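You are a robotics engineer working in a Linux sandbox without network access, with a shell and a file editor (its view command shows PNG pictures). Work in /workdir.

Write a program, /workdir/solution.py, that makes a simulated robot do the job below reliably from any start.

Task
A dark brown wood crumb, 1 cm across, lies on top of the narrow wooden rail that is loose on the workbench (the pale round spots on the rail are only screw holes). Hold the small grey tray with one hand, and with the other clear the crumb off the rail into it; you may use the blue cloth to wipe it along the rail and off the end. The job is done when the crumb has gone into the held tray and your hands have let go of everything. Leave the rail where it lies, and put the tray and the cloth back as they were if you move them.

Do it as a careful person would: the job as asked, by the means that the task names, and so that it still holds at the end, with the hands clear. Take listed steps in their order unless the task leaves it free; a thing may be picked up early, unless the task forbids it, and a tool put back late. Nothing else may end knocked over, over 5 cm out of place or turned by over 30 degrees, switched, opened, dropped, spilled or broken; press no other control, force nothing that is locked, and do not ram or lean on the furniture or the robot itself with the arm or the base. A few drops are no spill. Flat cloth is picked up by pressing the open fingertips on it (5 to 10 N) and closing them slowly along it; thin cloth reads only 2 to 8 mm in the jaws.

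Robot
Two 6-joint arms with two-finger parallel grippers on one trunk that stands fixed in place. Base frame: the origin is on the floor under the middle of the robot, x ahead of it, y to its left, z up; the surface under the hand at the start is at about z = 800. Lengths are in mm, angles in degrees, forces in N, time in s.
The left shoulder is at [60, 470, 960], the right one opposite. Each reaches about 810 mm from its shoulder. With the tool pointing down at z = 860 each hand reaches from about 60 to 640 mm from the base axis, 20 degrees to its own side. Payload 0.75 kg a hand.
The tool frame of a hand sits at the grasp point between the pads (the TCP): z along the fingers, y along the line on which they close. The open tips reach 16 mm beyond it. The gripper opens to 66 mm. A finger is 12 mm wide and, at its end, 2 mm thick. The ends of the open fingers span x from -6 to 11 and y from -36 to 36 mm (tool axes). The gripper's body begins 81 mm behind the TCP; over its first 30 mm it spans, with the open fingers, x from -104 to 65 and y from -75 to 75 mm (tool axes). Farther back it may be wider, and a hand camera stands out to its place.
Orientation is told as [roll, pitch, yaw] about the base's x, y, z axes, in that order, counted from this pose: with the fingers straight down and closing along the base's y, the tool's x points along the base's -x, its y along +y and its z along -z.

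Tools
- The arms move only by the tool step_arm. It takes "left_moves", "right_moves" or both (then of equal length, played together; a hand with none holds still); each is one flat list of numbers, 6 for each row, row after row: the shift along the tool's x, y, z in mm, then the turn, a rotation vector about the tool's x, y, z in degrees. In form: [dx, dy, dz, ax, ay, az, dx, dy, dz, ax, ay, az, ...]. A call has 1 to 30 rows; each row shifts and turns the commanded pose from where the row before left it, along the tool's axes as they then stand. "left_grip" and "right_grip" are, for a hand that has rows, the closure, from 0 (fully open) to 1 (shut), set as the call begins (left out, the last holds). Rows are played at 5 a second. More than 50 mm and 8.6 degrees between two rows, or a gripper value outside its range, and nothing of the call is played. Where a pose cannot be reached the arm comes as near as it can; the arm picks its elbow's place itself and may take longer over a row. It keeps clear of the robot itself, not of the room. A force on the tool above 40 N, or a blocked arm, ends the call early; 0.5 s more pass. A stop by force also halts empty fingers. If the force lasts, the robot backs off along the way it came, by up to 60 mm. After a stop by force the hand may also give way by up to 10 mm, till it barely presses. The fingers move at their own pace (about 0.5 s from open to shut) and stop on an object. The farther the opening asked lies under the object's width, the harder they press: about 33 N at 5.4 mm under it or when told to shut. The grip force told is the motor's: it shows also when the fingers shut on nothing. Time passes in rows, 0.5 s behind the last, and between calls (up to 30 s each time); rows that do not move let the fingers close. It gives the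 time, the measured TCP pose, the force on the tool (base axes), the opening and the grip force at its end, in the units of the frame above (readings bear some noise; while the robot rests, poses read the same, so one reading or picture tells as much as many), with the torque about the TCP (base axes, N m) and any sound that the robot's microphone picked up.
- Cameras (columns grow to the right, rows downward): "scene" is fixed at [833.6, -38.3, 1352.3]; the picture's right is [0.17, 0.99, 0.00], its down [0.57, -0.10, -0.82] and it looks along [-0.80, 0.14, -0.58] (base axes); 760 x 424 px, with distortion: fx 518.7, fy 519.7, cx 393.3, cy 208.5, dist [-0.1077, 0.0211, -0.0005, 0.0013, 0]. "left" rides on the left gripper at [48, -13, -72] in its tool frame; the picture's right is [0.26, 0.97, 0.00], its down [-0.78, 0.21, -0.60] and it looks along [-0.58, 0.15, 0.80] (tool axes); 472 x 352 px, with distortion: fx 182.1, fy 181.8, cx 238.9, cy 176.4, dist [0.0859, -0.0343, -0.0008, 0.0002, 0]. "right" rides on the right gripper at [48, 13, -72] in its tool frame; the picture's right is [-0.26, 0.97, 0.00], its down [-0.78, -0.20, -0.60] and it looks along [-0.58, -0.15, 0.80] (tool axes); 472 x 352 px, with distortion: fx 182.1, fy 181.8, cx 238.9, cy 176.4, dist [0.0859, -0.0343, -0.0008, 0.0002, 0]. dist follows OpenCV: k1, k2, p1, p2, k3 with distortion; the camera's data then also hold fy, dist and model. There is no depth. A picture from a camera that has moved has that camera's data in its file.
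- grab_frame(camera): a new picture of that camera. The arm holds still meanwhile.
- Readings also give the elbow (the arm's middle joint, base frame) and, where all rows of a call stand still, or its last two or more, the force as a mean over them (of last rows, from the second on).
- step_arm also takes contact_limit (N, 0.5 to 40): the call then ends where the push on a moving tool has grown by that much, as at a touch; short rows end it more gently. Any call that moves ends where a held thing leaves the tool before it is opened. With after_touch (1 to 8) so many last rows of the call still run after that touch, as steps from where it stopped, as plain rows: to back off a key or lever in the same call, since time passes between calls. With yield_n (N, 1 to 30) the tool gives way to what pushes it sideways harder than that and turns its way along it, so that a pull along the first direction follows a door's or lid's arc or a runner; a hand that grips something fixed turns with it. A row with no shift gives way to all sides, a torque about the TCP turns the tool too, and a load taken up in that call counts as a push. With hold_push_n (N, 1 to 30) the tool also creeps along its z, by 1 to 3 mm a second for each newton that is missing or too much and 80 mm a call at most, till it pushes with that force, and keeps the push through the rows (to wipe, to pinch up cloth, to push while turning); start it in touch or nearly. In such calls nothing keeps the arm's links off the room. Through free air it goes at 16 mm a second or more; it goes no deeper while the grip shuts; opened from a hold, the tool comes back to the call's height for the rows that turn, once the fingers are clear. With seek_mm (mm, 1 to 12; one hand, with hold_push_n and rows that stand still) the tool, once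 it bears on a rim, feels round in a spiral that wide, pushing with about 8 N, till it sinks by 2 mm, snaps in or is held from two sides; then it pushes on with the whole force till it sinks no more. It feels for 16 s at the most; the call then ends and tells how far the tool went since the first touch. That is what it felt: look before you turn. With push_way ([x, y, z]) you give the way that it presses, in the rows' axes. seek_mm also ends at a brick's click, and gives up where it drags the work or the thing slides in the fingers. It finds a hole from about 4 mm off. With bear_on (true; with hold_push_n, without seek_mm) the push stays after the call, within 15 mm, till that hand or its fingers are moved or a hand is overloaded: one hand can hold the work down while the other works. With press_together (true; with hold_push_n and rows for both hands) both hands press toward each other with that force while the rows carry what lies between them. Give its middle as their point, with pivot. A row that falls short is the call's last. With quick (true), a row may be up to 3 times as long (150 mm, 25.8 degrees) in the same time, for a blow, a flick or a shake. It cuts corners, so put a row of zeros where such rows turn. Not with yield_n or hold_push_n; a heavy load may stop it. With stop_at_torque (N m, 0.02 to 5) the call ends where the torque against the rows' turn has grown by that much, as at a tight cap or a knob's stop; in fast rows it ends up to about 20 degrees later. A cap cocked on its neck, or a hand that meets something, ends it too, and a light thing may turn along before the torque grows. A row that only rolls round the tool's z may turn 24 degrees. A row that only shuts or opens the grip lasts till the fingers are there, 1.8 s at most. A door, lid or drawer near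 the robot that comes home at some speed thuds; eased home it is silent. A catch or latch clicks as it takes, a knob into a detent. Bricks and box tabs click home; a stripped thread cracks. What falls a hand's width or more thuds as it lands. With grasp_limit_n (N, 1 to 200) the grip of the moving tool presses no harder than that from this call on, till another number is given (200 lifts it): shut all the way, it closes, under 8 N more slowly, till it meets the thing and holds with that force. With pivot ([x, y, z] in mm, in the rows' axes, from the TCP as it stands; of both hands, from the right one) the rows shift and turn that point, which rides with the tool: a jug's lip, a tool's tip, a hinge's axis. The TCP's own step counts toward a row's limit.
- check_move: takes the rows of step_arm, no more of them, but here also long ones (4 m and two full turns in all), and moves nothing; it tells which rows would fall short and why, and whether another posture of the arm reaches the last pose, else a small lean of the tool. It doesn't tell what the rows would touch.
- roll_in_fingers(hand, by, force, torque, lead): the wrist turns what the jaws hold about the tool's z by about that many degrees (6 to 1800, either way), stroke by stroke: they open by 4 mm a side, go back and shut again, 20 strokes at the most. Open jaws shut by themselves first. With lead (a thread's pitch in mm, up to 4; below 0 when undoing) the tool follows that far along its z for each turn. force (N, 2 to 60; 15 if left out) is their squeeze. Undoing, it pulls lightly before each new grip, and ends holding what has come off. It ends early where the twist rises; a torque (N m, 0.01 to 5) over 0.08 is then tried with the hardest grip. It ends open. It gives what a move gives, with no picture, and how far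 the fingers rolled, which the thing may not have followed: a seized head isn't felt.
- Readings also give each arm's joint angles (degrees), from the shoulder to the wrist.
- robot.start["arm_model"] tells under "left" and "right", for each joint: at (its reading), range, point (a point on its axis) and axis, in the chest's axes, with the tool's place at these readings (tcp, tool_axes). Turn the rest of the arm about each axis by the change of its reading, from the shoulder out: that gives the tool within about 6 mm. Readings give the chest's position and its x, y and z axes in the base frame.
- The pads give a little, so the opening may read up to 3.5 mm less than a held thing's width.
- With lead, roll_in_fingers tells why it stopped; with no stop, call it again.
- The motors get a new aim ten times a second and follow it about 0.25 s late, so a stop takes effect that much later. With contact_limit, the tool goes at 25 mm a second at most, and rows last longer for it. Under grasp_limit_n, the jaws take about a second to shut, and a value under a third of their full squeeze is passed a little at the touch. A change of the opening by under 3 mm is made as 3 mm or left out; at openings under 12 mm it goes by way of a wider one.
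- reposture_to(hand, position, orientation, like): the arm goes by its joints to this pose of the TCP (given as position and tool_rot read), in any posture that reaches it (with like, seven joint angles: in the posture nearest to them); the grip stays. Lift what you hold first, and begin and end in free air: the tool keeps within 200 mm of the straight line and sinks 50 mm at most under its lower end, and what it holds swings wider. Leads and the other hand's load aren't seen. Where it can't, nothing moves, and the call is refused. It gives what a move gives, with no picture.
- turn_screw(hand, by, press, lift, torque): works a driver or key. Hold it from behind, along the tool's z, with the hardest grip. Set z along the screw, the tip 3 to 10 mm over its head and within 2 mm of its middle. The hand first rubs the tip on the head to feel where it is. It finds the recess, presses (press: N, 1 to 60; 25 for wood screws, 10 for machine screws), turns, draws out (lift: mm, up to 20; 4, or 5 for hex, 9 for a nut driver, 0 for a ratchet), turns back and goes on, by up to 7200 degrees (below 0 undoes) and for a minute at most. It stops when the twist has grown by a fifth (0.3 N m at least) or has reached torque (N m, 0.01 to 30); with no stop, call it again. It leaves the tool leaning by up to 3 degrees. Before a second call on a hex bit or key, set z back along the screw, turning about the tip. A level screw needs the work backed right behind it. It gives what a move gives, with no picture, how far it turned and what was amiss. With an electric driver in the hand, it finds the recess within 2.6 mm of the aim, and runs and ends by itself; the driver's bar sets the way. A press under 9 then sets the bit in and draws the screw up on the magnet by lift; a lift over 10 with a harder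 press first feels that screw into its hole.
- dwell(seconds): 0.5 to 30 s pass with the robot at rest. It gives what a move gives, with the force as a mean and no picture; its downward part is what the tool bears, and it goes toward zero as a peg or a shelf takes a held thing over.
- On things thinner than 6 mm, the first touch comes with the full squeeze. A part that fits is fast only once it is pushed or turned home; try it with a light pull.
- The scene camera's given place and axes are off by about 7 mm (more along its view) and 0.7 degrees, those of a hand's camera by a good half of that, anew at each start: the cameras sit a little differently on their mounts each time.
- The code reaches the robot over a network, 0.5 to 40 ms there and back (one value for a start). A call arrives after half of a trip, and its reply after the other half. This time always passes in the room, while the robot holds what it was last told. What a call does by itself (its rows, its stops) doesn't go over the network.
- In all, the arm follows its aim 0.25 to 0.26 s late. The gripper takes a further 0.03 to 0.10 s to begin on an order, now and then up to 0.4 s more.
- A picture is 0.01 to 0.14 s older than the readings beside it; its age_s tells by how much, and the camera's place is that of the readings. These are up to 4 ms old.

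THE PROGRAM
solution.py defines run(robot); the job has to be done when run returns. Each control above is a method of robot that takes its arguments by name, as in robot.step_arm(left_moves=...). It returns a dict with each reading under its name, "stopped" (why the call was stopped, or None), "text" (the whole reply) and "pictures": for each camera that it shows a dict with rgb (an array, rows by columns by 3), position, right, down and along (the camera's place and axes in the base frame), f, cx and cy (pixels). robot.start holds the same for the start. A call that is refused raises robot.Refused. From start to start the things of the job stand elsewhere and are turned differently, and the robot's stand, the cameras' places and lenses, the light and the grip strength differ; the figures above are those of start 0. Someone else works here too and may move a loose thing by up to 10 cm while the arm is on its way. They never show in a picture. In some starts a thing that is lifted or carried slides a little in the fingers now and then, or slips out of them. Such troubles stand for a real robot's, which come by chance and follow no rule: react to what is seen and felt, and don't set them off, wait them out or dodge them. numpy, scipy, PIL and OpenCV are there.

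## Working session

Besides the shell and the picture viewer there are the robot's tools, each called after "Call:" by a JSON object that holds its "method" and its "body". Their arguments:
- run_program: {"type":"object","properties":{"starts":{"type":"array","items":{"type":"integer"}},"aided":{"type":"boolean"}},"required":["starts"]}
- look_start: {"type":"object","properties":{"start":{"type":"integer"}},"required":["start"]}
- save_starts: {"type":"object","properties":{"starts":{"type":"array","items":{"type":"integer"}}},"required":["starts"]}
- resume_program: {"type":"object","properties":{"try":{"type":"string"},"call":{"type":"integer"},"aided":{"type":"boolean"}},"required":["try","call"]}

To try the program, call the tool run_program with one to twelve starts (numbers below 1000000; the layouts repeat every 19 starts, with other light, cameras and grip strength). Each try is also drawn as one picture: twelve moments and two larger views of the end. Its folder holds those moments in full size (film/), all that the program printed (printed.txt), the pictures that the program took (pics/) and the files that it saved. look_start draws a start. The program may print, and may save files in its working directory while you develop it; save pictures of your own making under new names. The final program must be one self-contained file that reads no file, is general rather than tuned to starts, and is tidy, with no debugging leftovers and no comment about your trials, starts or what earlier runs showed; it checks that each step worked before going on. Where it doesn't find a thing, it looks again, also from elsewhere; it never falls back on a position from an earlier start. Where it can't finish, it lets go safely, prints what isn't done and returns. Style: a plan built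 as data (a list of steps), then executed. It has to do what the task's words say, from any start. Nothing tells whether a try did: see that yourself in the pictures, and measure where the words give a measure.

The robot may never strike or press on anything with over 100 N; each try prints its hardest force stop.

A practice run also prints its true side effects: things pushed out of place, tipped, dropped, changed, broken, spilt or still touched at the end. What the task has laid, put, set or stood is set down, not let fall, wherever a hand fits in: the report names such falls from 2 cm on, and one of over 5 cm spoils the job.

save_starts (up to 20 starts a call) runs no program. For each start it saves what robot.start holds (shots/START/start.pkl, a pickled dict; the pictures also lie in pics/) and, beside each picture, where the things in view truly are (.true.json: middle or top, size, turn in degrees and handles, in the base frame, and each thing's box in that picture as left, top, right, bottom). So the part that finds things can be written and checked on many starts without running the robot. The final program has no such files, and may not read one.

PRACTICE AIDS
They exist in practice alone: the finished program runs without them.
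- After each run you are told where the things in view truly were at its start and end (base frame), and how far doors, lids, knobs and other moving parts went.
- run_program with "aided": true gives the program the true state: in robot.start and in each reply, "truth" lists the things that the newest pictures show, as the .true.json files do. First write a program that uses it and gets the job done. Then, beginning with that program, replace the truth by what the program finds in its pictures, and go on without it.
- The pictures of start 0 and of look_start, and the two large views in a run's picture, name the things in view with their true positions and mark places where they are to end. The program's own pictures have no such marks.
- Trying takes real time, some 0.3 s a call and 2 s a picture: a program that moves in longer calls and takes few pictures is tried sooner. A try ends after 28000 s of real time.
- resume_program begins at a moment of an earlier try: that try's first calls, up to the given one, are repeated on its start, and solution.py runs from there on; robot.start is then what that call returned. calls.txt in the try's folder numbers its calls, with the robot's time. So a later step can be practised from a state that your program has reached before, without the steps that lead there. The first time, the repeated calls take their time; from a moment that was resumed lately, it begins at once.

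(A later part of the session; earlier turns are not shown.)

View /tmp/m1.png

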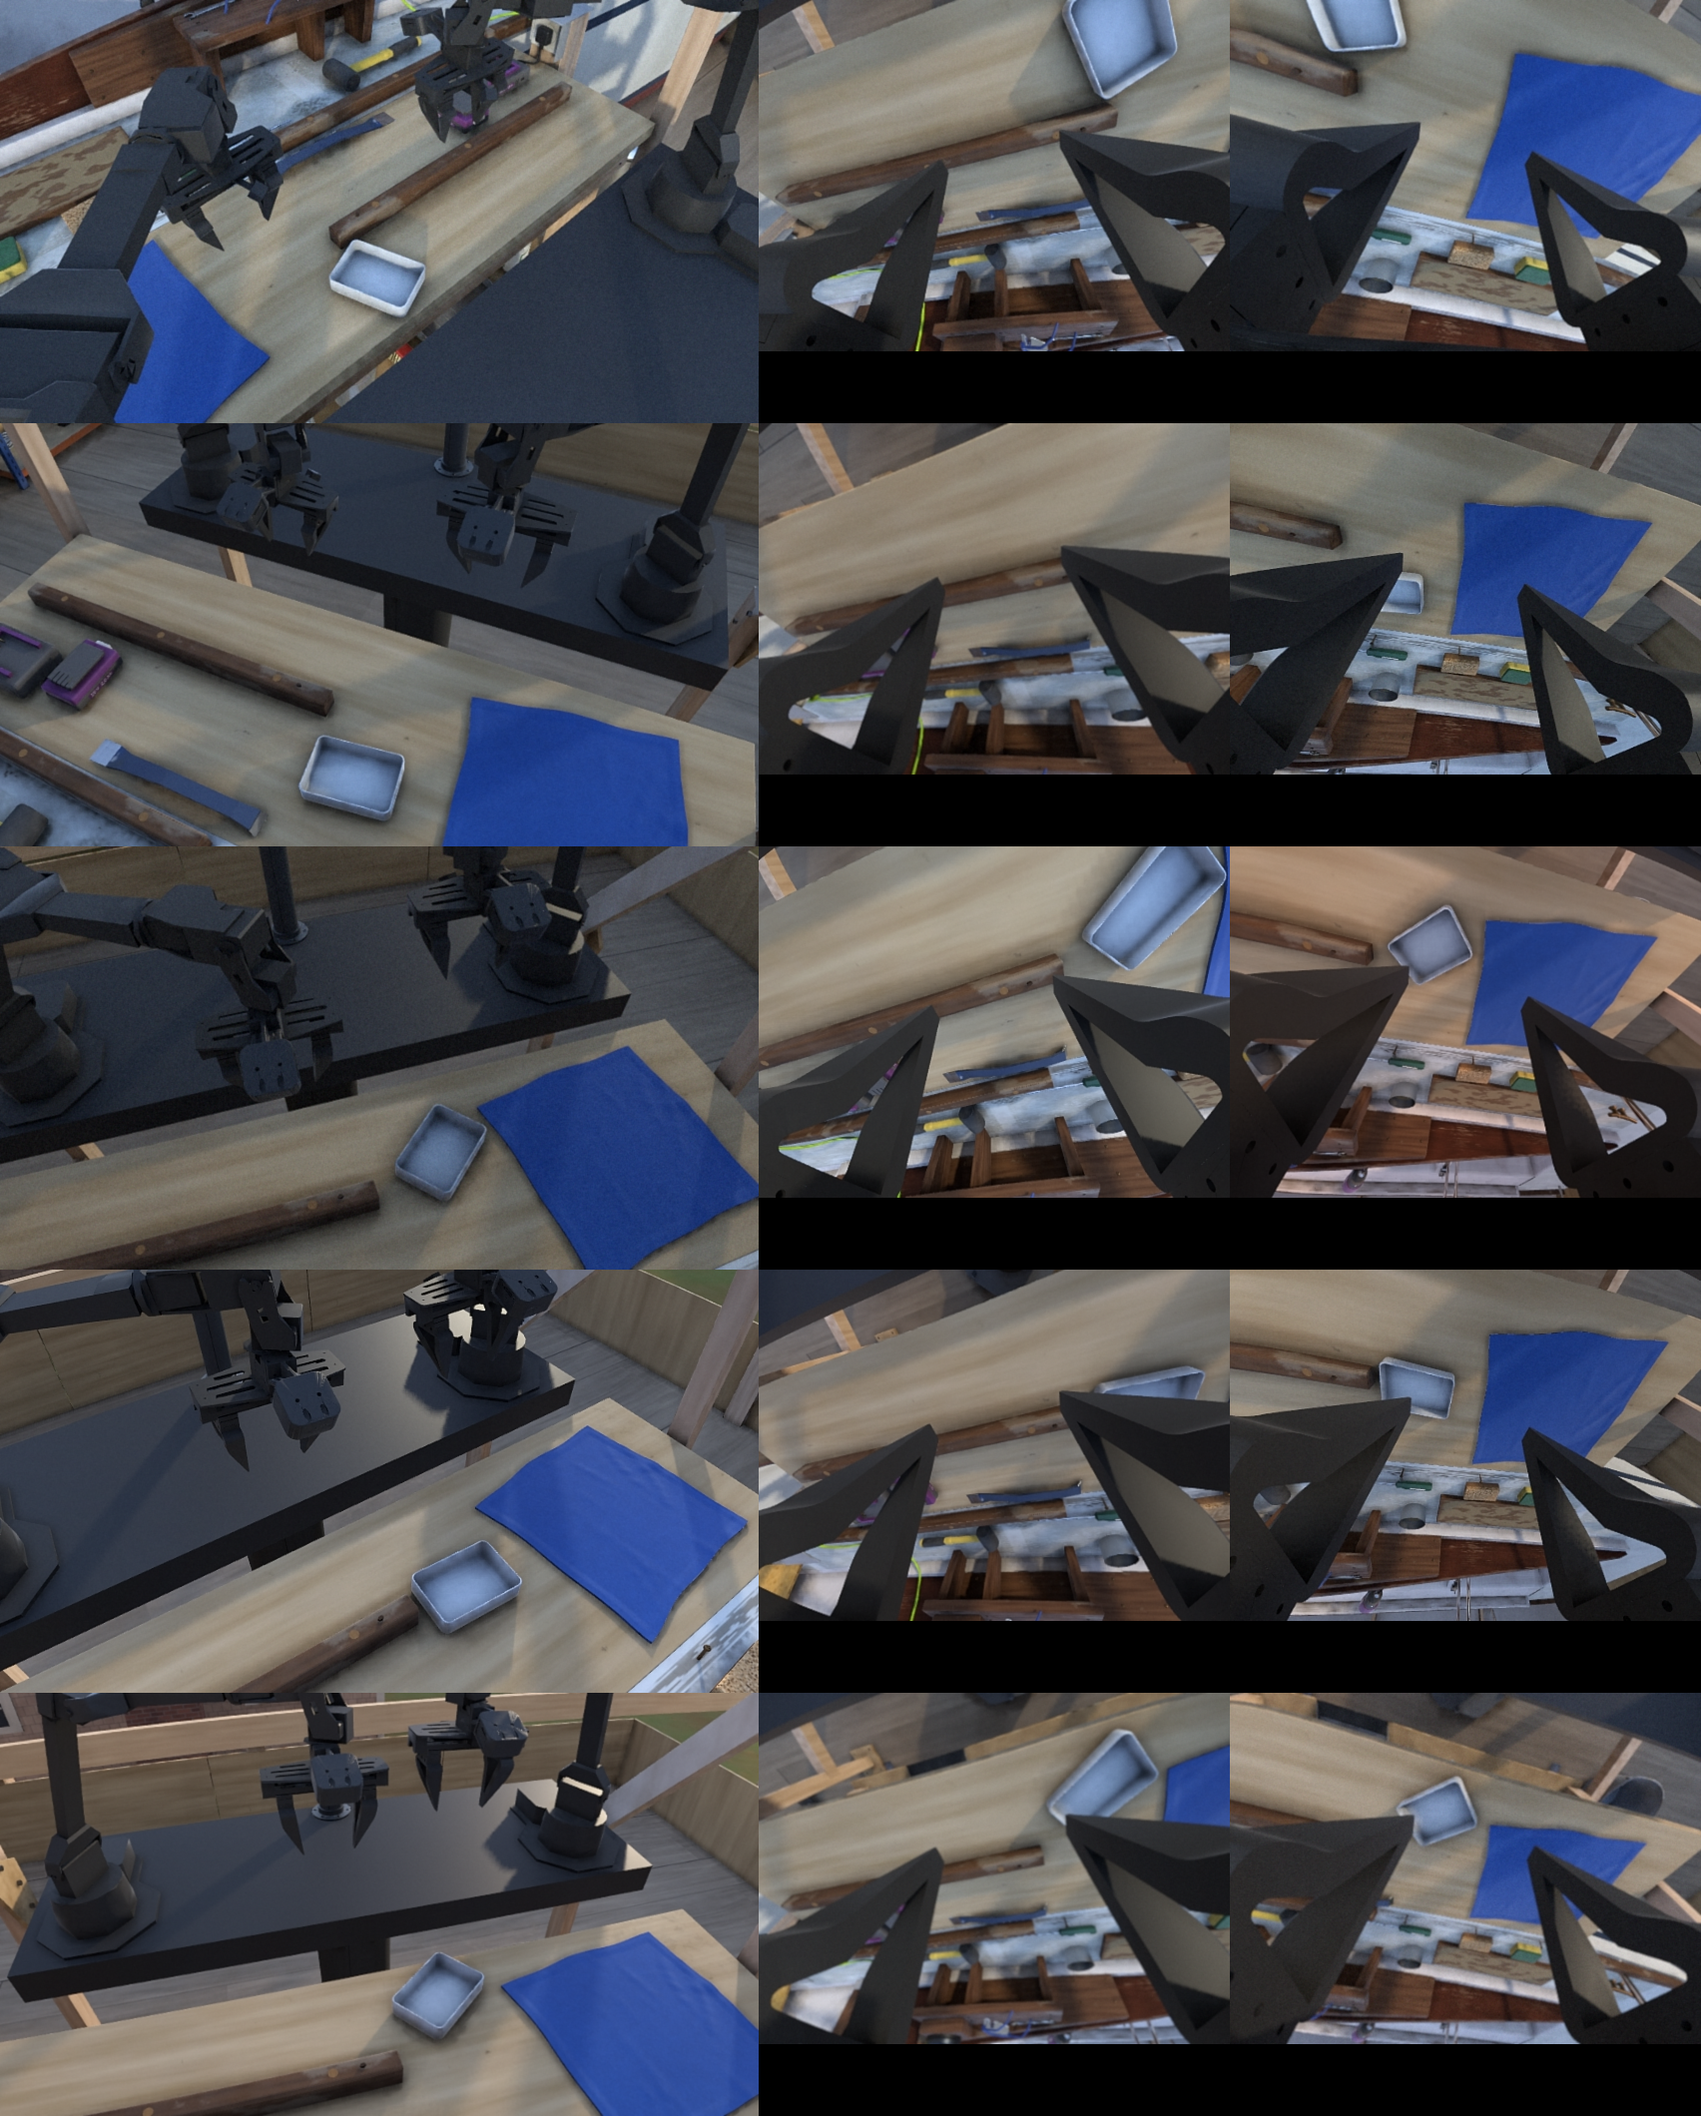

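```bash
mkdir -p /workdir/dev; cd /workdir; cat > dev/lib0.py <<'E'
import pickle
import numpy as np
from scipy.spatial.transform import Rotation as Rot

R0 = np.diag([-1.0, 1.0, -1.0])

def rpy(r, p, y):
    return Rot.from_euler('xyz', [r, p, y], degrees=True).as_matrix() @ R0

def to_rpy(R):
    return Rot.from_matrix(R @ R0).as_euler('xyz', degrees=True)

def rv(R):
    return Rot.from_matrix(R).as_rotvec(degrees=True)

def Rv(v):
    return Rot.from_rotvec(v, degrees=True).as_matrix()

class Bot:
    def __init__(self, robot):
        self.r = robot
        self.last = robot.start
        self.cmd = {h: self.pose(h) for h in ('left', 'right')}
        self.log = []
    def pose(self, h):
        return np.array(self.last[h + '_position'], float), rpy(*self.last[h + '_tool_rot'])
    def rows(self, h, p, R, step=25., turn=6., n=None):
        p0, R0_ = self.cmd[h]
        w = rv(R0_.T @ R)
        if n is None:
            n = int(max(1, np.ceil(np.linalg.norm(p - p0) / step), np.ceil(np.linalg.norm(w) / turn)))
        out = []
        for i in range(n):
            Ri = R0_ @ Rv(w * i / n)
            out.append(list(Ri.T @ (p - p0) / n) + list(w / n))
        return out
    def go(self, h, p, R, step=25., turn=6., grip=None, hold=0, tag='', **kw):
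        p = np.array(p, float)
        rows = self.rows(h, p, R, step, turn) + [[0.] * 6] * hold
        for k in range(0, len(rows), 30):
            a = {h + '_moves': [float(x) for r in rows[k:k + 30] for x in r]}
            if grip is not None: a[h + '_grip'] = grip
            self.last = self.r.step_arm(**a, **kw)
        self.cmd[h] = (p, R)
        self.show(h, tag)
        return self.last
    def show(self, h, tag=''):
        q, Q = self.pose(h); p, R = self.cmd[h]
        L = self.last
        print(f"{tag} t={L['t']} {h} cmd", p.round(1), 'err', (q - p).round(1), 'rot err', rv(Q @ R.T).round(1), 'F', L[h + '_ft_force'], 'w', L[h + '_gripper_width'], L[h + '_gripper_force'], 'stop', L['stopped'])
    def pic(self, cam, name):
        o = self.r.grab_frame(camera=cam)
        d = dict(o); d['read'] = {k: v for k, v in self.last.items() if k not in ('pictures',)}
        pickle.dump(d, open(name + '.pkl', 'wb'))
        return o
E
cat dev/lib0.py - > solution.py <<'E'

def run(robot):
    b = Bot(robot)
    o = b.go('right', [380, -60, 980], rpy(0, 0, 0))
    print(o.keys(), o['pictures'].keys()); print(o['text'])
    o = b.pic('right', 'r0'); print(o.keys()); print(o['text'])
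    b.go('right', [410, -30, 920], rpy(0, 0, 0)); b.pic('right', 'r1')
    b.go('right', [420, -30, 885], rpy(0, 0, 0), grip=0.6); b.pic('right', 'r2')
    for i in range(6):
        p, R = b.cmd['right']; b.go('right', p + [0, 0, 2], R, tag='up')
    for i in range(6):
        p, R = b.cmd['right']; b.go('right', p + [0, 0, -2], R, tag='dn')
    for i in range(5):
        p, R = b.cmd['right']; b.go('right', p + [0, 2, 0], R, tag='y+')
    for i in range(5):
        p, R = b.cmd['right']; b.go('right', p + [0, -2, 0], R, tag='y-')
    for i in range(5):
        p, R = b.cmd['right']; b.go('right', p + [2, 0, 0], R, tag='x+')
    for i in range(5):
        p, R = b.cmd['right']; b.go('right', p + [-2, 0, 0], R, tag='x-')
    b.go('right', [420, -30, 885], rpy(0, 0, 0), grip=1.0, hold=3); b.pic('right', 'r3'); b.pic('scene', 's3')
    b.go('right', [420, -30, 885], rpy(0, -25, 47), grip=0.6); b.pic('right', 'r4'); b.pic('scene', 's4')
    b.go('right', [420, -30, 885], rpy(0, -25, 90), grip=0.6); b.pic('right', 'r5'); b.pic('scene', 's5')
    b.go('right', [340, -200, 1000], rpy(0, 0, 0), grip=0)
    b.go('left', [367, 130, 980], rpy(0, 0, 0)); b.pic('left', 'l0')
    b.go('left', [380, 143, 900], rpy(0, 0, 14)); b.pic('left', 'l1'); b.pic('scene', 's6')
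E
```

```text
(no output)
```

Call:
{"method": "run_program", "body": {"starts": [0], "aided": true}}

```text
start 0: the program ran to its end; ended at 39 s after 53 calls; force stops 0; side effects: none; picture: runs/002_start0/film.png
truly, at the start (base frame, mm): screw tray middle [367.0, 100.0, 816.0], turned -166.0 degrees; bung chip middle [420.0, -30.0, 840.0], turned 90.0 degrees; aft toe rail middle [420.0, -300.0, 819.0], turned 90.0 degrees; microfibre cloth middle [449.0, 401.0, 803.0], its own corners [[636.0, 256.0, 804.0], [593.0, 577.0, 803.0], [273.0, 540.0, 804.0], [315.0, 220.0, 803.0]], 100% lying open; flat pry bar middle [625.0, -131.0, 812.0], turned 90.0 degrees; battery pack middle [530.0, -390.0, 822.0], turned 180.0 degrees; toe rail screw middle [688.0, 293.0, 807.0], turned 90.0 degrees
truly, at the end (base frame, mm): screw tray middle [367.0, 100.0, 816.0], turned -166.0 degrees; bung chip middle [420.0, -30.0, 840.0], turned 90.0 degrees; aft toe rail middle [420.0, -300.0, 819.0], turned 90.0 degrees; microfibre cloth middle [449.0, 401.0, 803.0], its own corners [[636.0, 256.0, 804.0], [593.0, 577.0, 803.0], [273.0, 540.0, 804.0], [315.0, 220.0, 803.0]], 100% lying open; battery pack middle [530.0, -390.0, 822.0], turned 180.0 degrees; flat pry bar middle [625.0, -131.0, 812.0], turned 90.0 degrees; toe rail screw middle [688.0, 293.0, 807.0], turned 90.0 degrees; long screwdriver middle [745.0, 19.0, 813.0], turned -92.0 degrees; forward toe rail middle [688.0, -352.0, 819.0], turned 90.0 degrees; sanding block middle [755.0, 310.0, 815.0], turned 92.0 degrees; battery charger middle [560.0, -535.0, 824.0], turned 90.0 degrees
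truly, parts that move: spare pack release button slides from 0 (shut) to 4 (open) mm: -0 at the start, -0 to -0 on the way, -0 at the end
- t=17.1 right cmd [420. -24. 885.] err [ 0.   1.6 -1.9] rot err [-0.2  0.2  0.1] F [13.5, 16.3, 5.8] w 26.0 0.1 stop None
y- t=17.8 right cmd [420. -26. 885.] err [-1.8  0.9 -9.7] rot err [-0.9  0.8  0.1] F [17.2, 22.1, 1.4] w 26.0 0.1 stop None
y- t=18.5 right cmd [420. -28. 885.] err [ -1.8   0.5 -14.1] rot err [-1.2  1.   0.1] F [21.7, 28.1, 2.0] w 26.0 0.1 stop None
y- t=19.2 right cmd [420. -30. 885.] err [ -2.5  -0.6 -18.7] rot err [-1.6  1.3  0.1] F [25.0, 30.6, -0.1] w 26.0 0.1 stop None
x+ t=19.9 right cmd [422. -30. 885.] err [ -3.   -0.8 -16.9] rot err [-1.4  1.2  0.1] F [-8.3, -9.0, -7.5] w 26.0 0.0 stop None
x+ t=20.6 right cmd [424. -30. 885.] err [ -2.9  -0.4 -13.3] rot err [-1.1  0.9  0.1] F [-11.2, -11.9, -7.1] w 26.0 0.1 stop None
x+ t=21.4 right cmd [426. -30. 885.] err [-2.5 -0.7 -9.4] rot err [-0.8  0.7  0.1] F [-13.7, -15.7, -5.9] w 26.0 0.1 stop None
x+ t=22.1 right cmd [428. -30. 885.] err [-2.2  0.1 -4.2] rot err [-0.4  0.4  0.1] F [-18.1, -20.9, -4.3] w 26.0 0.1 stop None
x+ t=22.8 right cmd [430. -30. 885.] err [-1.5  0.8  1.7] rot err [0.1 0.  0.1] F [-23.2, -26.2, -4.6] w 26.0 0.0 stop None
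x- t=23.5 right cmd [428. -30. 885.] err [0.7 1.  1.9] rot err [0.1 0.  0.1] F [-1.1, -0.7, 2.6] w 26.0 0.1 stop None
x- t=24.2 right cmd [426. -30. 885.] err [ 0.8 -1.  -4. ] rot err [-0.4  0.4  0.1] F [16.0, 17.3, 5.1] w 26.0 0.1 stop None
x- t=24.9 right cmd [424. -30. 885.] err [ 1.6 -2.1 -8.4] rot err [-0.7  0.7  0.1] F [18.9, 20.0, 4.1] w 26.0 0.2 stop None
x- t=25.6 right cmd [422. -30. 885.] err [  0.6  -2.1 -13.4] rot err [-1.1  1.   0.1] F [21.7, 25.4, 0.9] w 26.0 0.1 stop None
x- t=26.3 right cmd [420. -30. 885.] err [  1.1  -1.8 -15.8] rot err [-1.3  1.1  0.1] F [24.7, 27.2, 1.1] w 26.0 0.1 stop None
 t=27.9 right cmd [420. -30. 885.] err [ -0.3  -1.9 -17. ] rot err [-1.5  1.2  0.1] F [23.6, 28.3, 0.1] w 0.0 25.5 stop None
 t=30.2 right cmd [420. -30. 885.] err [ -1.4  -0.1 -16.3] rot err [-1.5  1.2  0. ] F [14.6, 19.1, -3.2] w 26.0 0.1 stop None
 t=32.3 right cmd [420. -30. 885.] err [-1.2 -0.8  3.5] rot err [-0.  -0.1 -0. ] F [-16.7, -14.5, -1.3] w 26.0 0.1 stop None
 t=36.1 right cmd [ 340. -200. 1000.] err [ 1.1  3.8 -6.4] rot err [-0.5  0.6  0.6] F [13.5, 13.2, 0.1] w 66.0 0.1 stop None
 t=37.8 left cmd [367. 130. 980.] err [-0.7  2.   2.3] rot err [ 0.1  0.1 -0. ] F [-5.9, 7.7, -1.5] w 66.0 0.1 stop None
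 t=39.1 left cmd [380. 143. 900.] err [ 1.4 -1.1  7.6] rot err [-0.6 -0.6 -0.5] F [2.6, -2.5, 5.8] w 66.0 0.1 stop None
```

```bash
cd /workdir; ls runs/002_start0 runs/002_start0/pics; head -c 6000 runs/002_start0/printed.txt
```

```text
runs/002_start0:
calls.txt
film
film.png
l0.pkl
l1.pkl
pics
printed.txt
r0.pkl
r1.pkl
r2.pkl
r3.pkl
r4.pkl
r5.pkl
s3.pkl
s4.pkl
s5.pkl
s6.pkl
solution.py

runs/002_start0/pics:
000_left.json
000_left.png
000_right.json
000_right.png
000_scene.json
000_scene.png
002_right.json
002_right.png
004_right.json
004_right.png
006_right.json
006_right.png
045_right.json
045_right.png
046_scene.json
046_scene.png
048_right.json
048_right.png
049_scene.json
049_scene.png
051_right.json
051_right.png
052_scene.json
052_scene.png
056_left.json
056_left.png
058_left.json
058_left.png
059_scene.json
059_scene.png
 t=1.4 right cmd [380. -60. 980.] err [-2.2 -1.4  3.1] rot err [ 0.1 -0.1  0. ] F [-17.7, -21.5, -9.1] w 66.0 0.1 stop None
dict_keys(['stopped', 'text', 't', 'left_position', 'left_tool_rot', 'left_ft_force', 'left_moment', 'left_gripper_width', 'left_gripper_force', 'left_joint angles', 'left_elbow', 'right_position', 'right_tool_rot', 'right_ft_force', 'right_moment', 'right_gripper_width', 'right_gripper_force', 'right_joint angles', 'right_elbow', "right joints allow a turn about the tool's z of", 'chest position', 'chest axes', 'truth', 'pictures']) dict_keys([])
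t: 1.4
left_position: [357.5, 216.6, 1057.3]
left_tool_rot: [0.4, 0.6, -0.1]
left_ft_force: [0.3, 0.7, 0.1]
left_moment: [-0.02, -0.02, -0.01]
left_gripper_width: 66.0
left_gripper_force: 0.1
left_joint angles: [40.4, 6.6, 0.0, 82.3, 0.1, 91.9, 40.3]
left_elbow: [131.0, 409.2, 1251.0]
right_position: [377.8, -61.4, 983.1]
right_tool_rot: [0.1, -0.1, 0.0]
right_ft_force: [-17.7, -21.5, -9.1]
right_moment: [0.32, -0.26, 0.0]
right_gripper_width: 66.0
right_gripper_force: 0.1
right_joint angles: [52.1, 34.1, 0.0, 54.4, 0.1, 91.4, 52.0]
right_elbow: [194.2, -299.0, 1175.2]
right joints allow a turn about the tool's z of: [120.0, -220.0]
chest position: [-0.0, 0.1, 960.1]
chest axes: [[1.0, 0.0, 0.0], [0.0, 1.0, 0.0], [0.0, 0.0, 1.0]]
dict_keys(['stopped', 'text', 'taken', 'truth', 'pictures'])
taken
 t=2.5 right cmd [410. -30. 920.] err [-2.4 -1.   3.5] rot err [-0.1  0.1  0. ] F [-20.6, -25.3, -5.4] w 66.0 0.1 stop None
 t=3.4 right cmd [420. -30. 885.] err [-0.4  2.2  9.5] rot err [ 0.6 -0.4  0.1] F [4.5, 6.2, 6.5] w 26.0 0.0 stop None
up t=4.1 right cmd [420. -30. 887.] err [-0.2  1.9  6.7] rot err [ 0.5 -0.4  0.1] F [-5.1, -4.3, 2.1] w 26.0 0.0 stop None
up t=4.8 right cmd [420. -30. 889.] err [-0.3  1.4  4.5] rot err [ 0.4 -0.3  0.1] F [-11.5, -13.0, -1.1] w 26.0 0.0 stop None
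up t=5.5 right cmd [420. -30. 891.] err [-0.9  0.6  3.3] rot err [ 0.2 -0.2  0.1] F [-22.3, -26.8, -4.3] w 26.0 0.0 stop None
up t=6.3 right cmd [420. -30. 893.] err [-0.6  0.8  3.6] rot err [ 0.2 -0.2  0.1] F [-23.7, -26.9, -4.7] w 26.0 0.1 stop None
up t=7.0 right cmd [420. -30. 895.] err [-0.7  0.6  3.2] rot err [ 0.2 -0.1  0.1] F [-22.0, -27.0, -4.5] w 26.0 0.0 stop None
up t=7.7 right cmd [420. -30. 897.] err [-0.9  0.4  1.9] rot err [ 0.1 -0.1  0.1] F [-21.7, -25.9, -5.9] w 26.0 0.1 stop None
dn t=8.4 right cmd [420. -30. 895.] err [-0.8  0.5  4. ] rot err [ 0.1 -0.1  0.1] F [-6.7, -6.2, 1.4] w 26.0 0.0 stop None
dn t=9.1 right cmd [420. -30. 893.] err [-0.3  0.7  5.8] rot err [ 0.2 -0.2  0.1] F [2.4, 3.4, 5.2] w 26.0 0.1 stop None
dn t=9.8 right cmd [420. -30. 891.] err [0.1 1.1 7.6] rot err [ 0.3 -0.3  0.1] F [-2.0, -3.7, 4.2] w 26.0 0.1 stop None
dn t=10.5 right cmd [420. -30. 889.] err [0.7 1.8 7.7] rot err [ 0.5 -0.4  0.1] F [5.2, 8.1, 7.4] w 26.0 0.0 stop None
dn t=11.2 right cmd [420. -30. 887.] err [1.1 2.2 9.2] rot err [ 0.6 -0.5  0.1] F [5.2, 7.5, 7.3] w 26.0 0.1 stop None
dn t=12.0 right cmd [420. -30. 885.] err [0.7 1.9 8.1] rot err [ 0.5 -0.4  0.1] F [5.0, 7.6, 6.4] w 26.0 0.1 stop None
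y+ t=12.7 right cmd [420. -28. 885.] err [ 0.7 -0.3  3.7] rot err [ 0.2 -0.1  0.1] F [-21.8, -28.5, -4.6] w 26.0 0.0 stop None
y+ t=13.4 right cmd [420. -26. 885.] err [ 1.2 -1.2  3.5] rot err [ 0.2 -0.1  0.1] F [-21.7, -27.6, -4.7] w 26.0 0.0 stop None
y+ t=14.1 right cmd [420. -24. 885.] err [ 1.7 -1.3  3.7] rot err [ 0.2 -0.1  0.1] F [-22.4, -27.7, -4.1] w 26.0 0.0 stop None
y+ t=14.8 right cmd [420. -22. 885.] err [ 1.8 -1.   3.7] rot err [ 0.2 -0.1  0.1] F [-22.4, -28.6, -5.3] w 26.0 0.1 stop None
y+ t=15.5 right cmd [420. -20. 885.] err [ 1.3 -0.9  3.2] rot err [ 0.2 -0.1  0.1] F [-22.3, -29.3, -4.3] w 26.0 0.2 stop None
y- t=16.3 right cmd [420. -22. 885.] err [1.4 1.2 3.2] rot err [ 0.2 -0.1  0.1] F [-11.6, -13.6, -0.4] w 26.0 0.0 stop None
y- t=17.1 right cmd [420. -24. 885.] err [ 0.   1.6 -1.9] rot err [-0.2  0.2  0.1] F [13.5, 16.3, 5.8] w 26.0 0.1 stop None
y- t=17.8 right cmd [420. -26. 885.] err [-1.8  0.9 -9.7] rot err [-0.9  0.8  0.1] F [17.2, 22.1, 1.4] w 26.0 0.1 stop None
y- t=18.5 right cmd [420. -28. 885.] err [ -1.8   0.5 -14.1] rot err [-1.2  1.   0.1] F [21.7, 28.1, 2.0] w 26.0 0.1 stop None
y- t=19.2 right cmd [420. -30. 885.] err [ -2.5  -0.6 -18.7] rot err [-1.6  1.3  0.1] F [25.0, 30.6, -0.1] w 26.0 0.1 stop None
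x+ t=19.9 right cmd [422. -30. 885.] err [ -3.   -0.8 -16.9] rot err [-1.4  1.2  0.1] F [-8.3, -9.0, -7.5] w 26.0 0.0 stop None
x+ t=20.6 right cmd [424. -30. 885.] err [ -2.9  -0.4 -13.3] rot err [-1.1  0.9  0.1] F [-11.2, -11.9, -7.1] w 26.0 0.1 stop None
x+ t=21.4 right cmd [426. -30. 885.] err [-2.5 -0.7 -9.4] rot err [-0.8  0.7  0.1] F [-13.7, -15.7, -5.9] w 26.0 0.1 stop None
x+ t=22.1 right cmd [428. -30. 885.] err [-2.2  0.1 -4.2] rot err [-0.4  0.4  0.1] F [-18.1, -20.9, -4.3] w 26.0 0.1 stop None
x+ t=22.8 right cmd [430. -30. 885.] err [-1.5  0.8  1.7] rot err [0.1 0.  0.1] F [-23.2, -26.2, -4.6] w 26.0 0.0 stop None
x- t=23.5 right cmd [428. -30. 885.] err [0.7 1.  1.9] rot err [0.1 0.  0.1] F [-1.1, -0.7, 2.6] w 26.0 0.1 stop None
x- t=24.2 right cmd [426. -30. 885.] err [ 0.8 -1.  -4. ] rot err [-0.4  0.4  0.1] F [16.0, 17.3, 5.1] w 26.0 0.1 stop None
x- t=24.9 right cmd [424. -30. 885.] err [ 1.6 -2.1 -8.4] rot err [-0.7  0.7  0.1] F [18.9, 20.0, 4.1] w 26.0 0.2 stop None
x- t=25.6 right cmd [422. -30. 885.] err [  0.6  -2.1 -13.4] rot err [-1.1  1.   0.1] F [21.7, 25.4, 0.9] w 26.0 0.1 stop None
x- t=26.3 right cmd [420. -30. 885.] err [  1.1  -1.8 -15.8] rot err [-1.3  1.1  0.1] F [24.7, 27.2, 1.1] w 26.0 0.1 stop None
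 t=27.9 right cmd [420. -30. 885.] err [ -0.3  -1.9 -17. ] rot err [-1.5  1.2  0.1] F [23.6, 28.3, 0.1] w 0.0 25.5 stop None
 t=30.2 right cmd [420. -30. 885.] err [ -1.4  -0.1 -16.3] rot err [-1.5  1.2  0. ] F [14.6, 19.1, -3.2] w 26.0 0.1 stop None
 t=32.3 right cmd [420. -30. 885.] err [-1.2 -0.8  3.5] rot err [-0.  -0.1 -0. ] F [-16.7, -14.5, -1.3] w 26.0 0.1 stop None
 t=36.
```

```bash
cd /workdir; cat > dev/mont.py <<'E'
import sys
from PIL import Image, ImageDraw
out, cols, sc = sys.argv[1], int(sys.argv[2]), float(sys.argv[3])
ims=[Image.open(f).convert('RGB') for f in sys.argv[4:]]
ims=[i.resize((int(i.width*sc),int(i.height*sc)),Image.LANCZOS) for i in ims]
w=max(i.width for i in ims); h=max(i.height for i in ims)
W=Image.new('RGB',(w*cols,h*((len(ims)+cols-1)//cols)))
for k,i in enumerate(ims):
    ImageDraw.Draw(i).text((3,3),sys.argv[4+k].split('/')[-1],fill=(255,255,0))
    W.paste(i,(w*(k%cols),h*(k//cols)))
W.save(out)
E
P=runs/002_start0/pics; python3 dev/mont.py /tmp/a.png 3 1.2 $P/002_right.png $P/004_right.png $P/006_right.png $P/045_right.png $P/048_right.png $P/051_right.png $P/056_left.png $P/058_left.png
```

```text
(no output)
```

View /tmp/a.png

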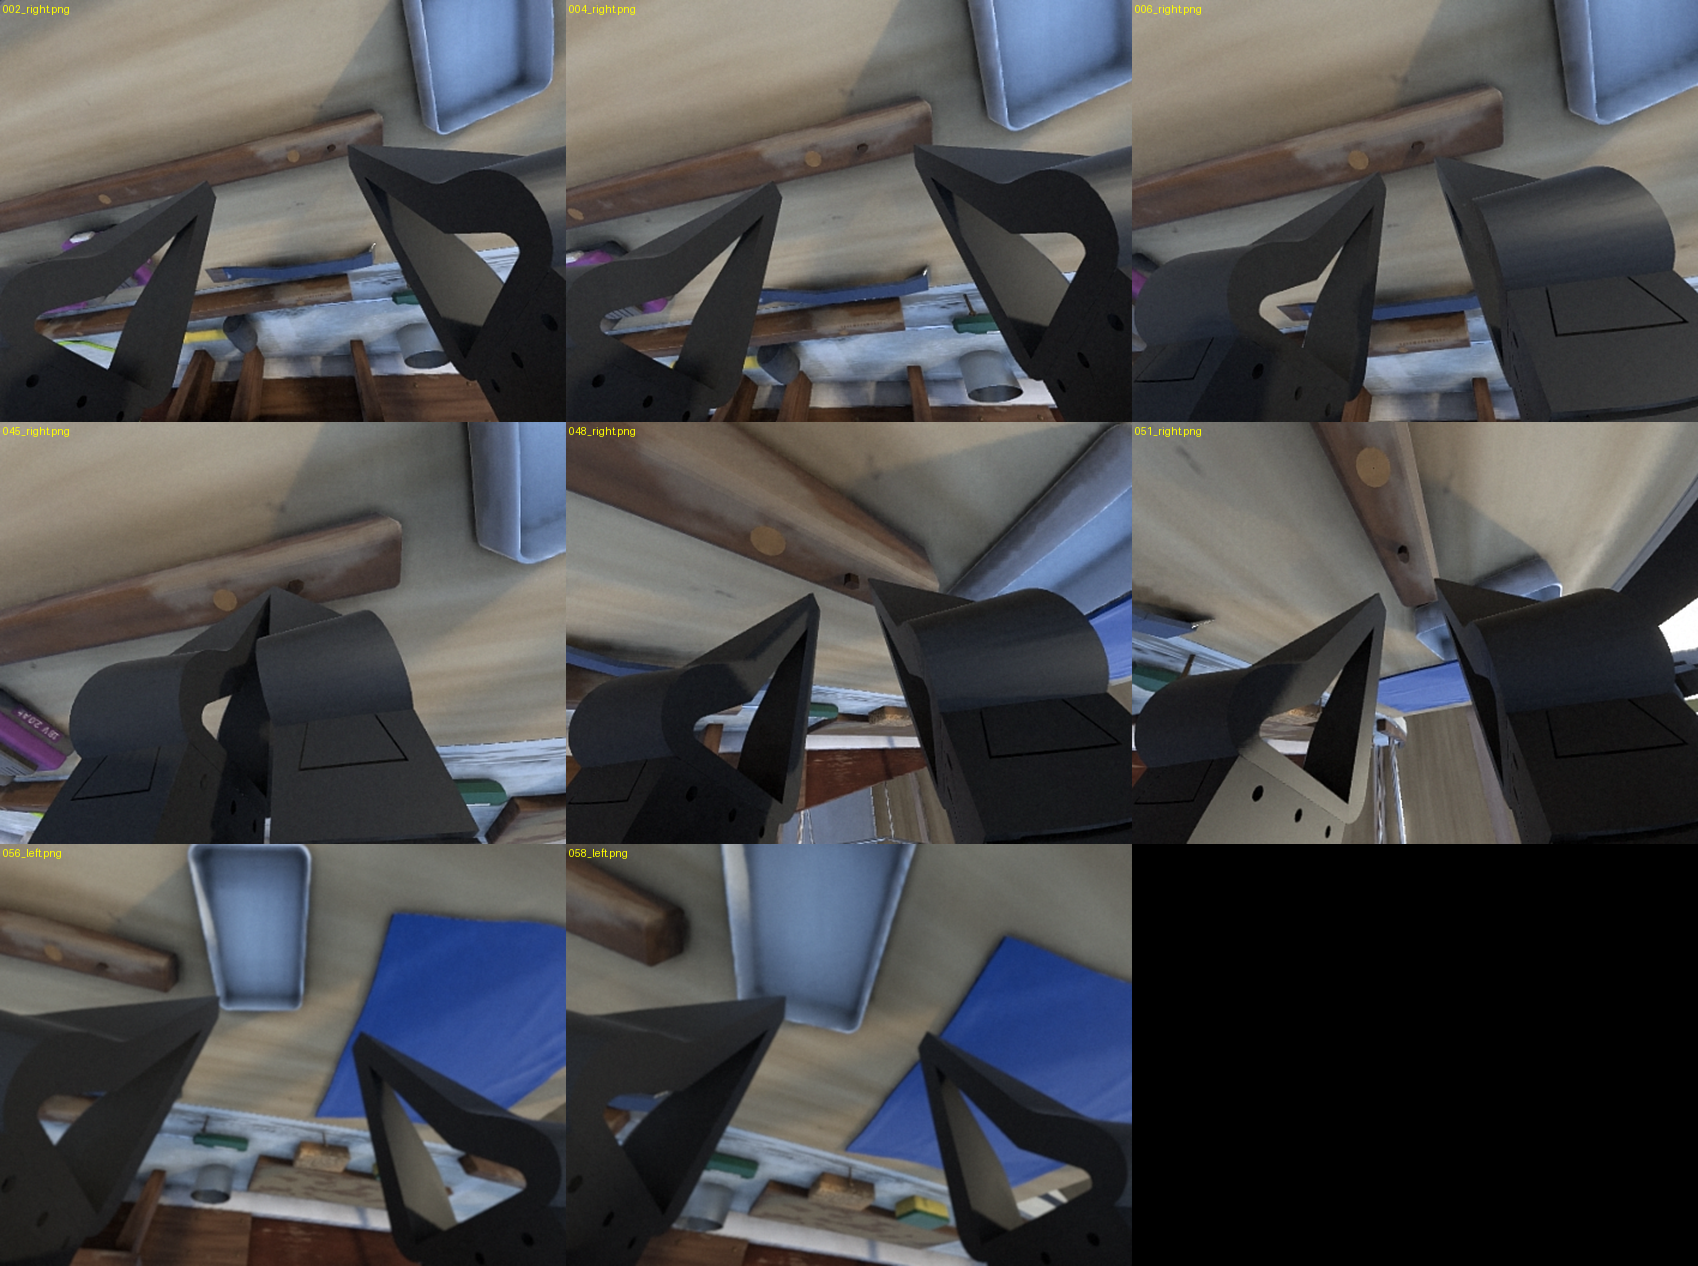

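```bash
cd /workdir; cat > dev/geo.py <<'E'
import pickle, numpy as np, cv2
from lib0 import *
def proj(pic, P):
    P=np.atleast_2d(np.array(P,float))
    R=np.array([pic['right'],pic['down'],pic['along']])
    X=(P-pic['position'])@R.T
    K=np.array([[pic['f'],0,pic['cx']],[0,pic['fy'],pic['cy']],[0,0,1]])
    return cv2.projectPoints(X,np.zeros(3),np.zeros(3),K,np.array(pic['dist'],float))[0][:,0]
def box(t):
    c=np.array(t['centre']); s=np.array(t['size'])/2; a=np.radians(t['yaw'])
    R=np.array([[np.cos(a),-np.sin(a),0],[np.sin(a),np.cos(a),0],[0,0,1]])
    V=np.array([[x,y,z] for z in(-1,1) for x,y in((-1,-1),(1,-1),(1,1),(-1,1))])*s
    V=V@R.T+c
    E=[(0,1),(1,2),(2,3),(3,0),(4,5),(5,6),(6,7),(7,4),(0,4),(1,5),(2,6),(3,7)]
    return [np.linspace(V[i],V[j],40) for i,j in E]
def draw(im,pic,L,sc,col):
    for l in L:
        R=np.array(pic['along']); X=(l-pic['position']); ok=X@R>0.5*np.linalg.norm(X,axis=1)
        if ok.sum()<2: continue
        u=(proj(pic,l[ok])+0.5)*sc-0.5
        cv2.polylines(im,[np.round(u*16).astype(np.int32)],False,col,1,cv2.LINE_AA,4)
E
cat > /tmp/t.py <<'E'
import sys; sys.path.insert(0,'dev')
from geo import *
out=[]
for n,h in [('r2','right'),('r3','right'),('r4','right'),('r5','right'),('r1','right'),('l1','left')]:
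    d=pickle.load(open(f'runs/002_start0/{n}.pkl','rb'))
    pic=d['pictures'][h]; sc=3
    im=cv2.resize(np.clip(pic['rgb']*1.5,0,255).astype(np.uint8),None,fx=sc,fy=sc,interpolation=cv2.INTER_CUBIC)
    for t in d['truth']:
        if t['name'] in('screw tray','bung chip','aft toe rail'): draw(im,pic,box(t),sc,(0,255,0))
    r=d['read']; p=np.array(r[h+'_position']); R=rpy(*r[h+'_tool_rot']); w=r[h+'_gripper_width']/2
    print(n,R.T@(pic['position']-p), R.T@pic['along'], R.T@pic['right'])
    for s in(-1,1):
        draw(im,pic,[np.linspace(p+R@[-6,s*w,16],p+R@[6,s*w,16],3),np.linspace(p+R@[0,s*w,0],p+R@[0,s*w,16],3)],sc,(255,0,0))
    out.append(im[60*sc:200*sc,140*sc:340*sc])
cv2.imwrite('/tmp/a.png',np.vstack([np.hstack(out[:3]),np.hstack(out[3:])])[...,::-1])
E
python3 /tmp/t.py
```

```text
r2 [ 47.97741896  12.73832593 -71.90724805] [-0.57745345 -0.1534224   0.80178829] [-0.25525635  0.96689646  0.00120699]
r3 [ 47.87911179  12.40931285 -71.66233047] [-0.57624678 -0.1527146   0.80277982] [-2.55878304e-01  9.66793471e-01  2.39271244e-04]
r4 [ 48.44776887  12.67699939 -71.91500106] [-0.5765532  -0.15264851  0.80265338] [-2.55675760e-01  9.66805100e-01  1.16214182e-04]
r5 [ 48.75567931  12.67479661 -71.7473572 ] [-0.57684691 -0.15279977  0.80240825] [-2.56124083e-01  9.66701306e-01 -9.53516781e-05]
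r1 [ 48.02541615  12.6746375  -71.83852008] [-0.57660115 -0.1529995   0.80256312] [-0.2550052   0.96690334  0.00106737]
l1 [ 48.91653825 -12.66748411 -71.79385163] [-0.57726108  0.15269316  0.80214401] [2.56364853e-01 9.66506425e-01 5.02777951e-04]
```

View /tmp/a.png

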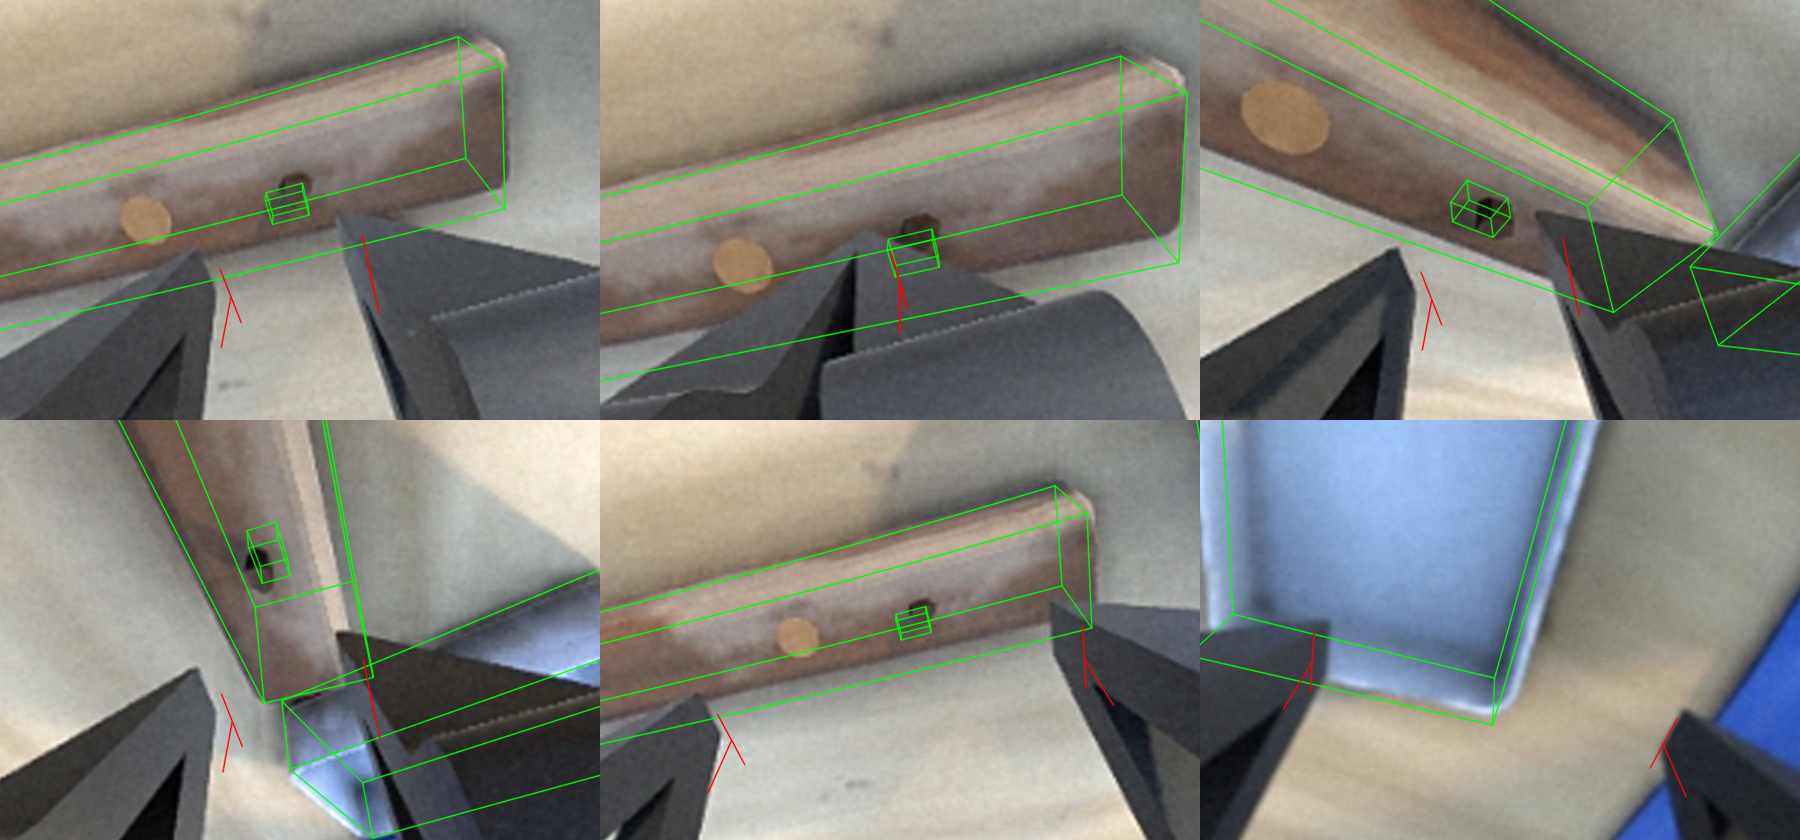

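```bash
cd /workdir
cat > dev/kin.py <<'E'
class Chain:
    def __init__(self, model, chest):
        keep = [i for i, a in enumerate(model['axis']) if np.linalg.norm(a) > 0.5]
        self.keep = keep
        self.q0 = np.array(model['at'], float)[keep]
        self.range = np.array(model['range'], float)[keep]
        self.axis = np.array(model['axis'], float)[keep]
        self.axis /= np.linalg.norm(self.axis, axis=1)[:, None]
        self.point = np.array(model['point'], float)[keep] + chest
        self.p0 = np.array(model['tcp'], float) + chest
        self.R0 = Rot.from_matrix(np.array(model['tool_axes'], float).T).as_matrix()
    def fk(self, q, jac=False):
        R, t = np.eye(3), np.zeros(3)
        A, P = [], []
        for a, c, T in zip(self.axis, self.point, Rv(self.axis * (q - self.q0)[:, None])):
            A.append(R @ a); P.append(R @ c + t)
            t = t + R @ (c - T @ c); R = R @ T
        p = R @ self.p0 + t
        if jac:
            A = np.array(A)
            return p, R @ self.R0, np.vstack([np.radians(np.cross(A, p - np.array(P))).T, A.T])
        return p, R @ self.R0
    def ik(self, p, R, q):
        q = np.array(q, float)
        for _ in range(60):
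            p1, R1, J = self.fk(q, True)
            e = np.r_[p - p1, rv(R @ R1.T)]
            if np.abs(e).max() < 1e-3: return q
            d = np.linalg.solve(J.T @ J + 1e-4 * np.eye(6), J.T @ e)
            q += d * min(1, 15 / np.abs(d).max())
        return None
E
cat dev/lib0.py dev/kin.py - > solution.py <<'E'

np.set_printoptions(suppress=True, linewidth=200)
def run(robot):
    b = Bot(robot)
    S = robot.start
    ch = {h: Chain(S['arm_model'][h], np.array(S['chest position'])) for h in ('left', 'right')}
    def lag(h, tag):
        q = np.array(b.last[h + '_joint angles'])[ch[h].keep]
        qm = ch[h].ik(*b.pose(h), q); qc = ch[h].ik(*b.cmd[h], q)
        print('J', tag, h, 'q', qm.round(2), 'lag', (qc - qm).round(2), 'model', (qm - q).round(2))
        return qc
    b.show = lambda *a: None
    for h, poses in (('right', [([400, -60, 960], rpy(0, 20, 180)), ([330, -250, 1000], rpy(0, 0, 180))]), ('left', [([400, 150, 950], rpy(0, 30, 90))])):
        for p, R in poses:
            if h == 'right' and p[0] == 400: b.go(h, p, rpy(0, 0, 90))
            b.go(h, p, R)
            qc = lag(h, 'arrive')
            sg = np.array([1, -1, 1, 1, 1, 1.])
            for d in [3, 1, 0, -.5, -.5, -.5, -.5, -.5, -.5, -3, -1, 0, 1, 1, 1, 1, .2, .2]:
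                qc = qc + d * sg
                b.go(h, *ch[h].fk(qc))
                lag(h, f'{d:5.1f}')
            b.last = robot.dwell(seconds=5); lag(h, 'dwell')
E
```

```text
(no output)
```

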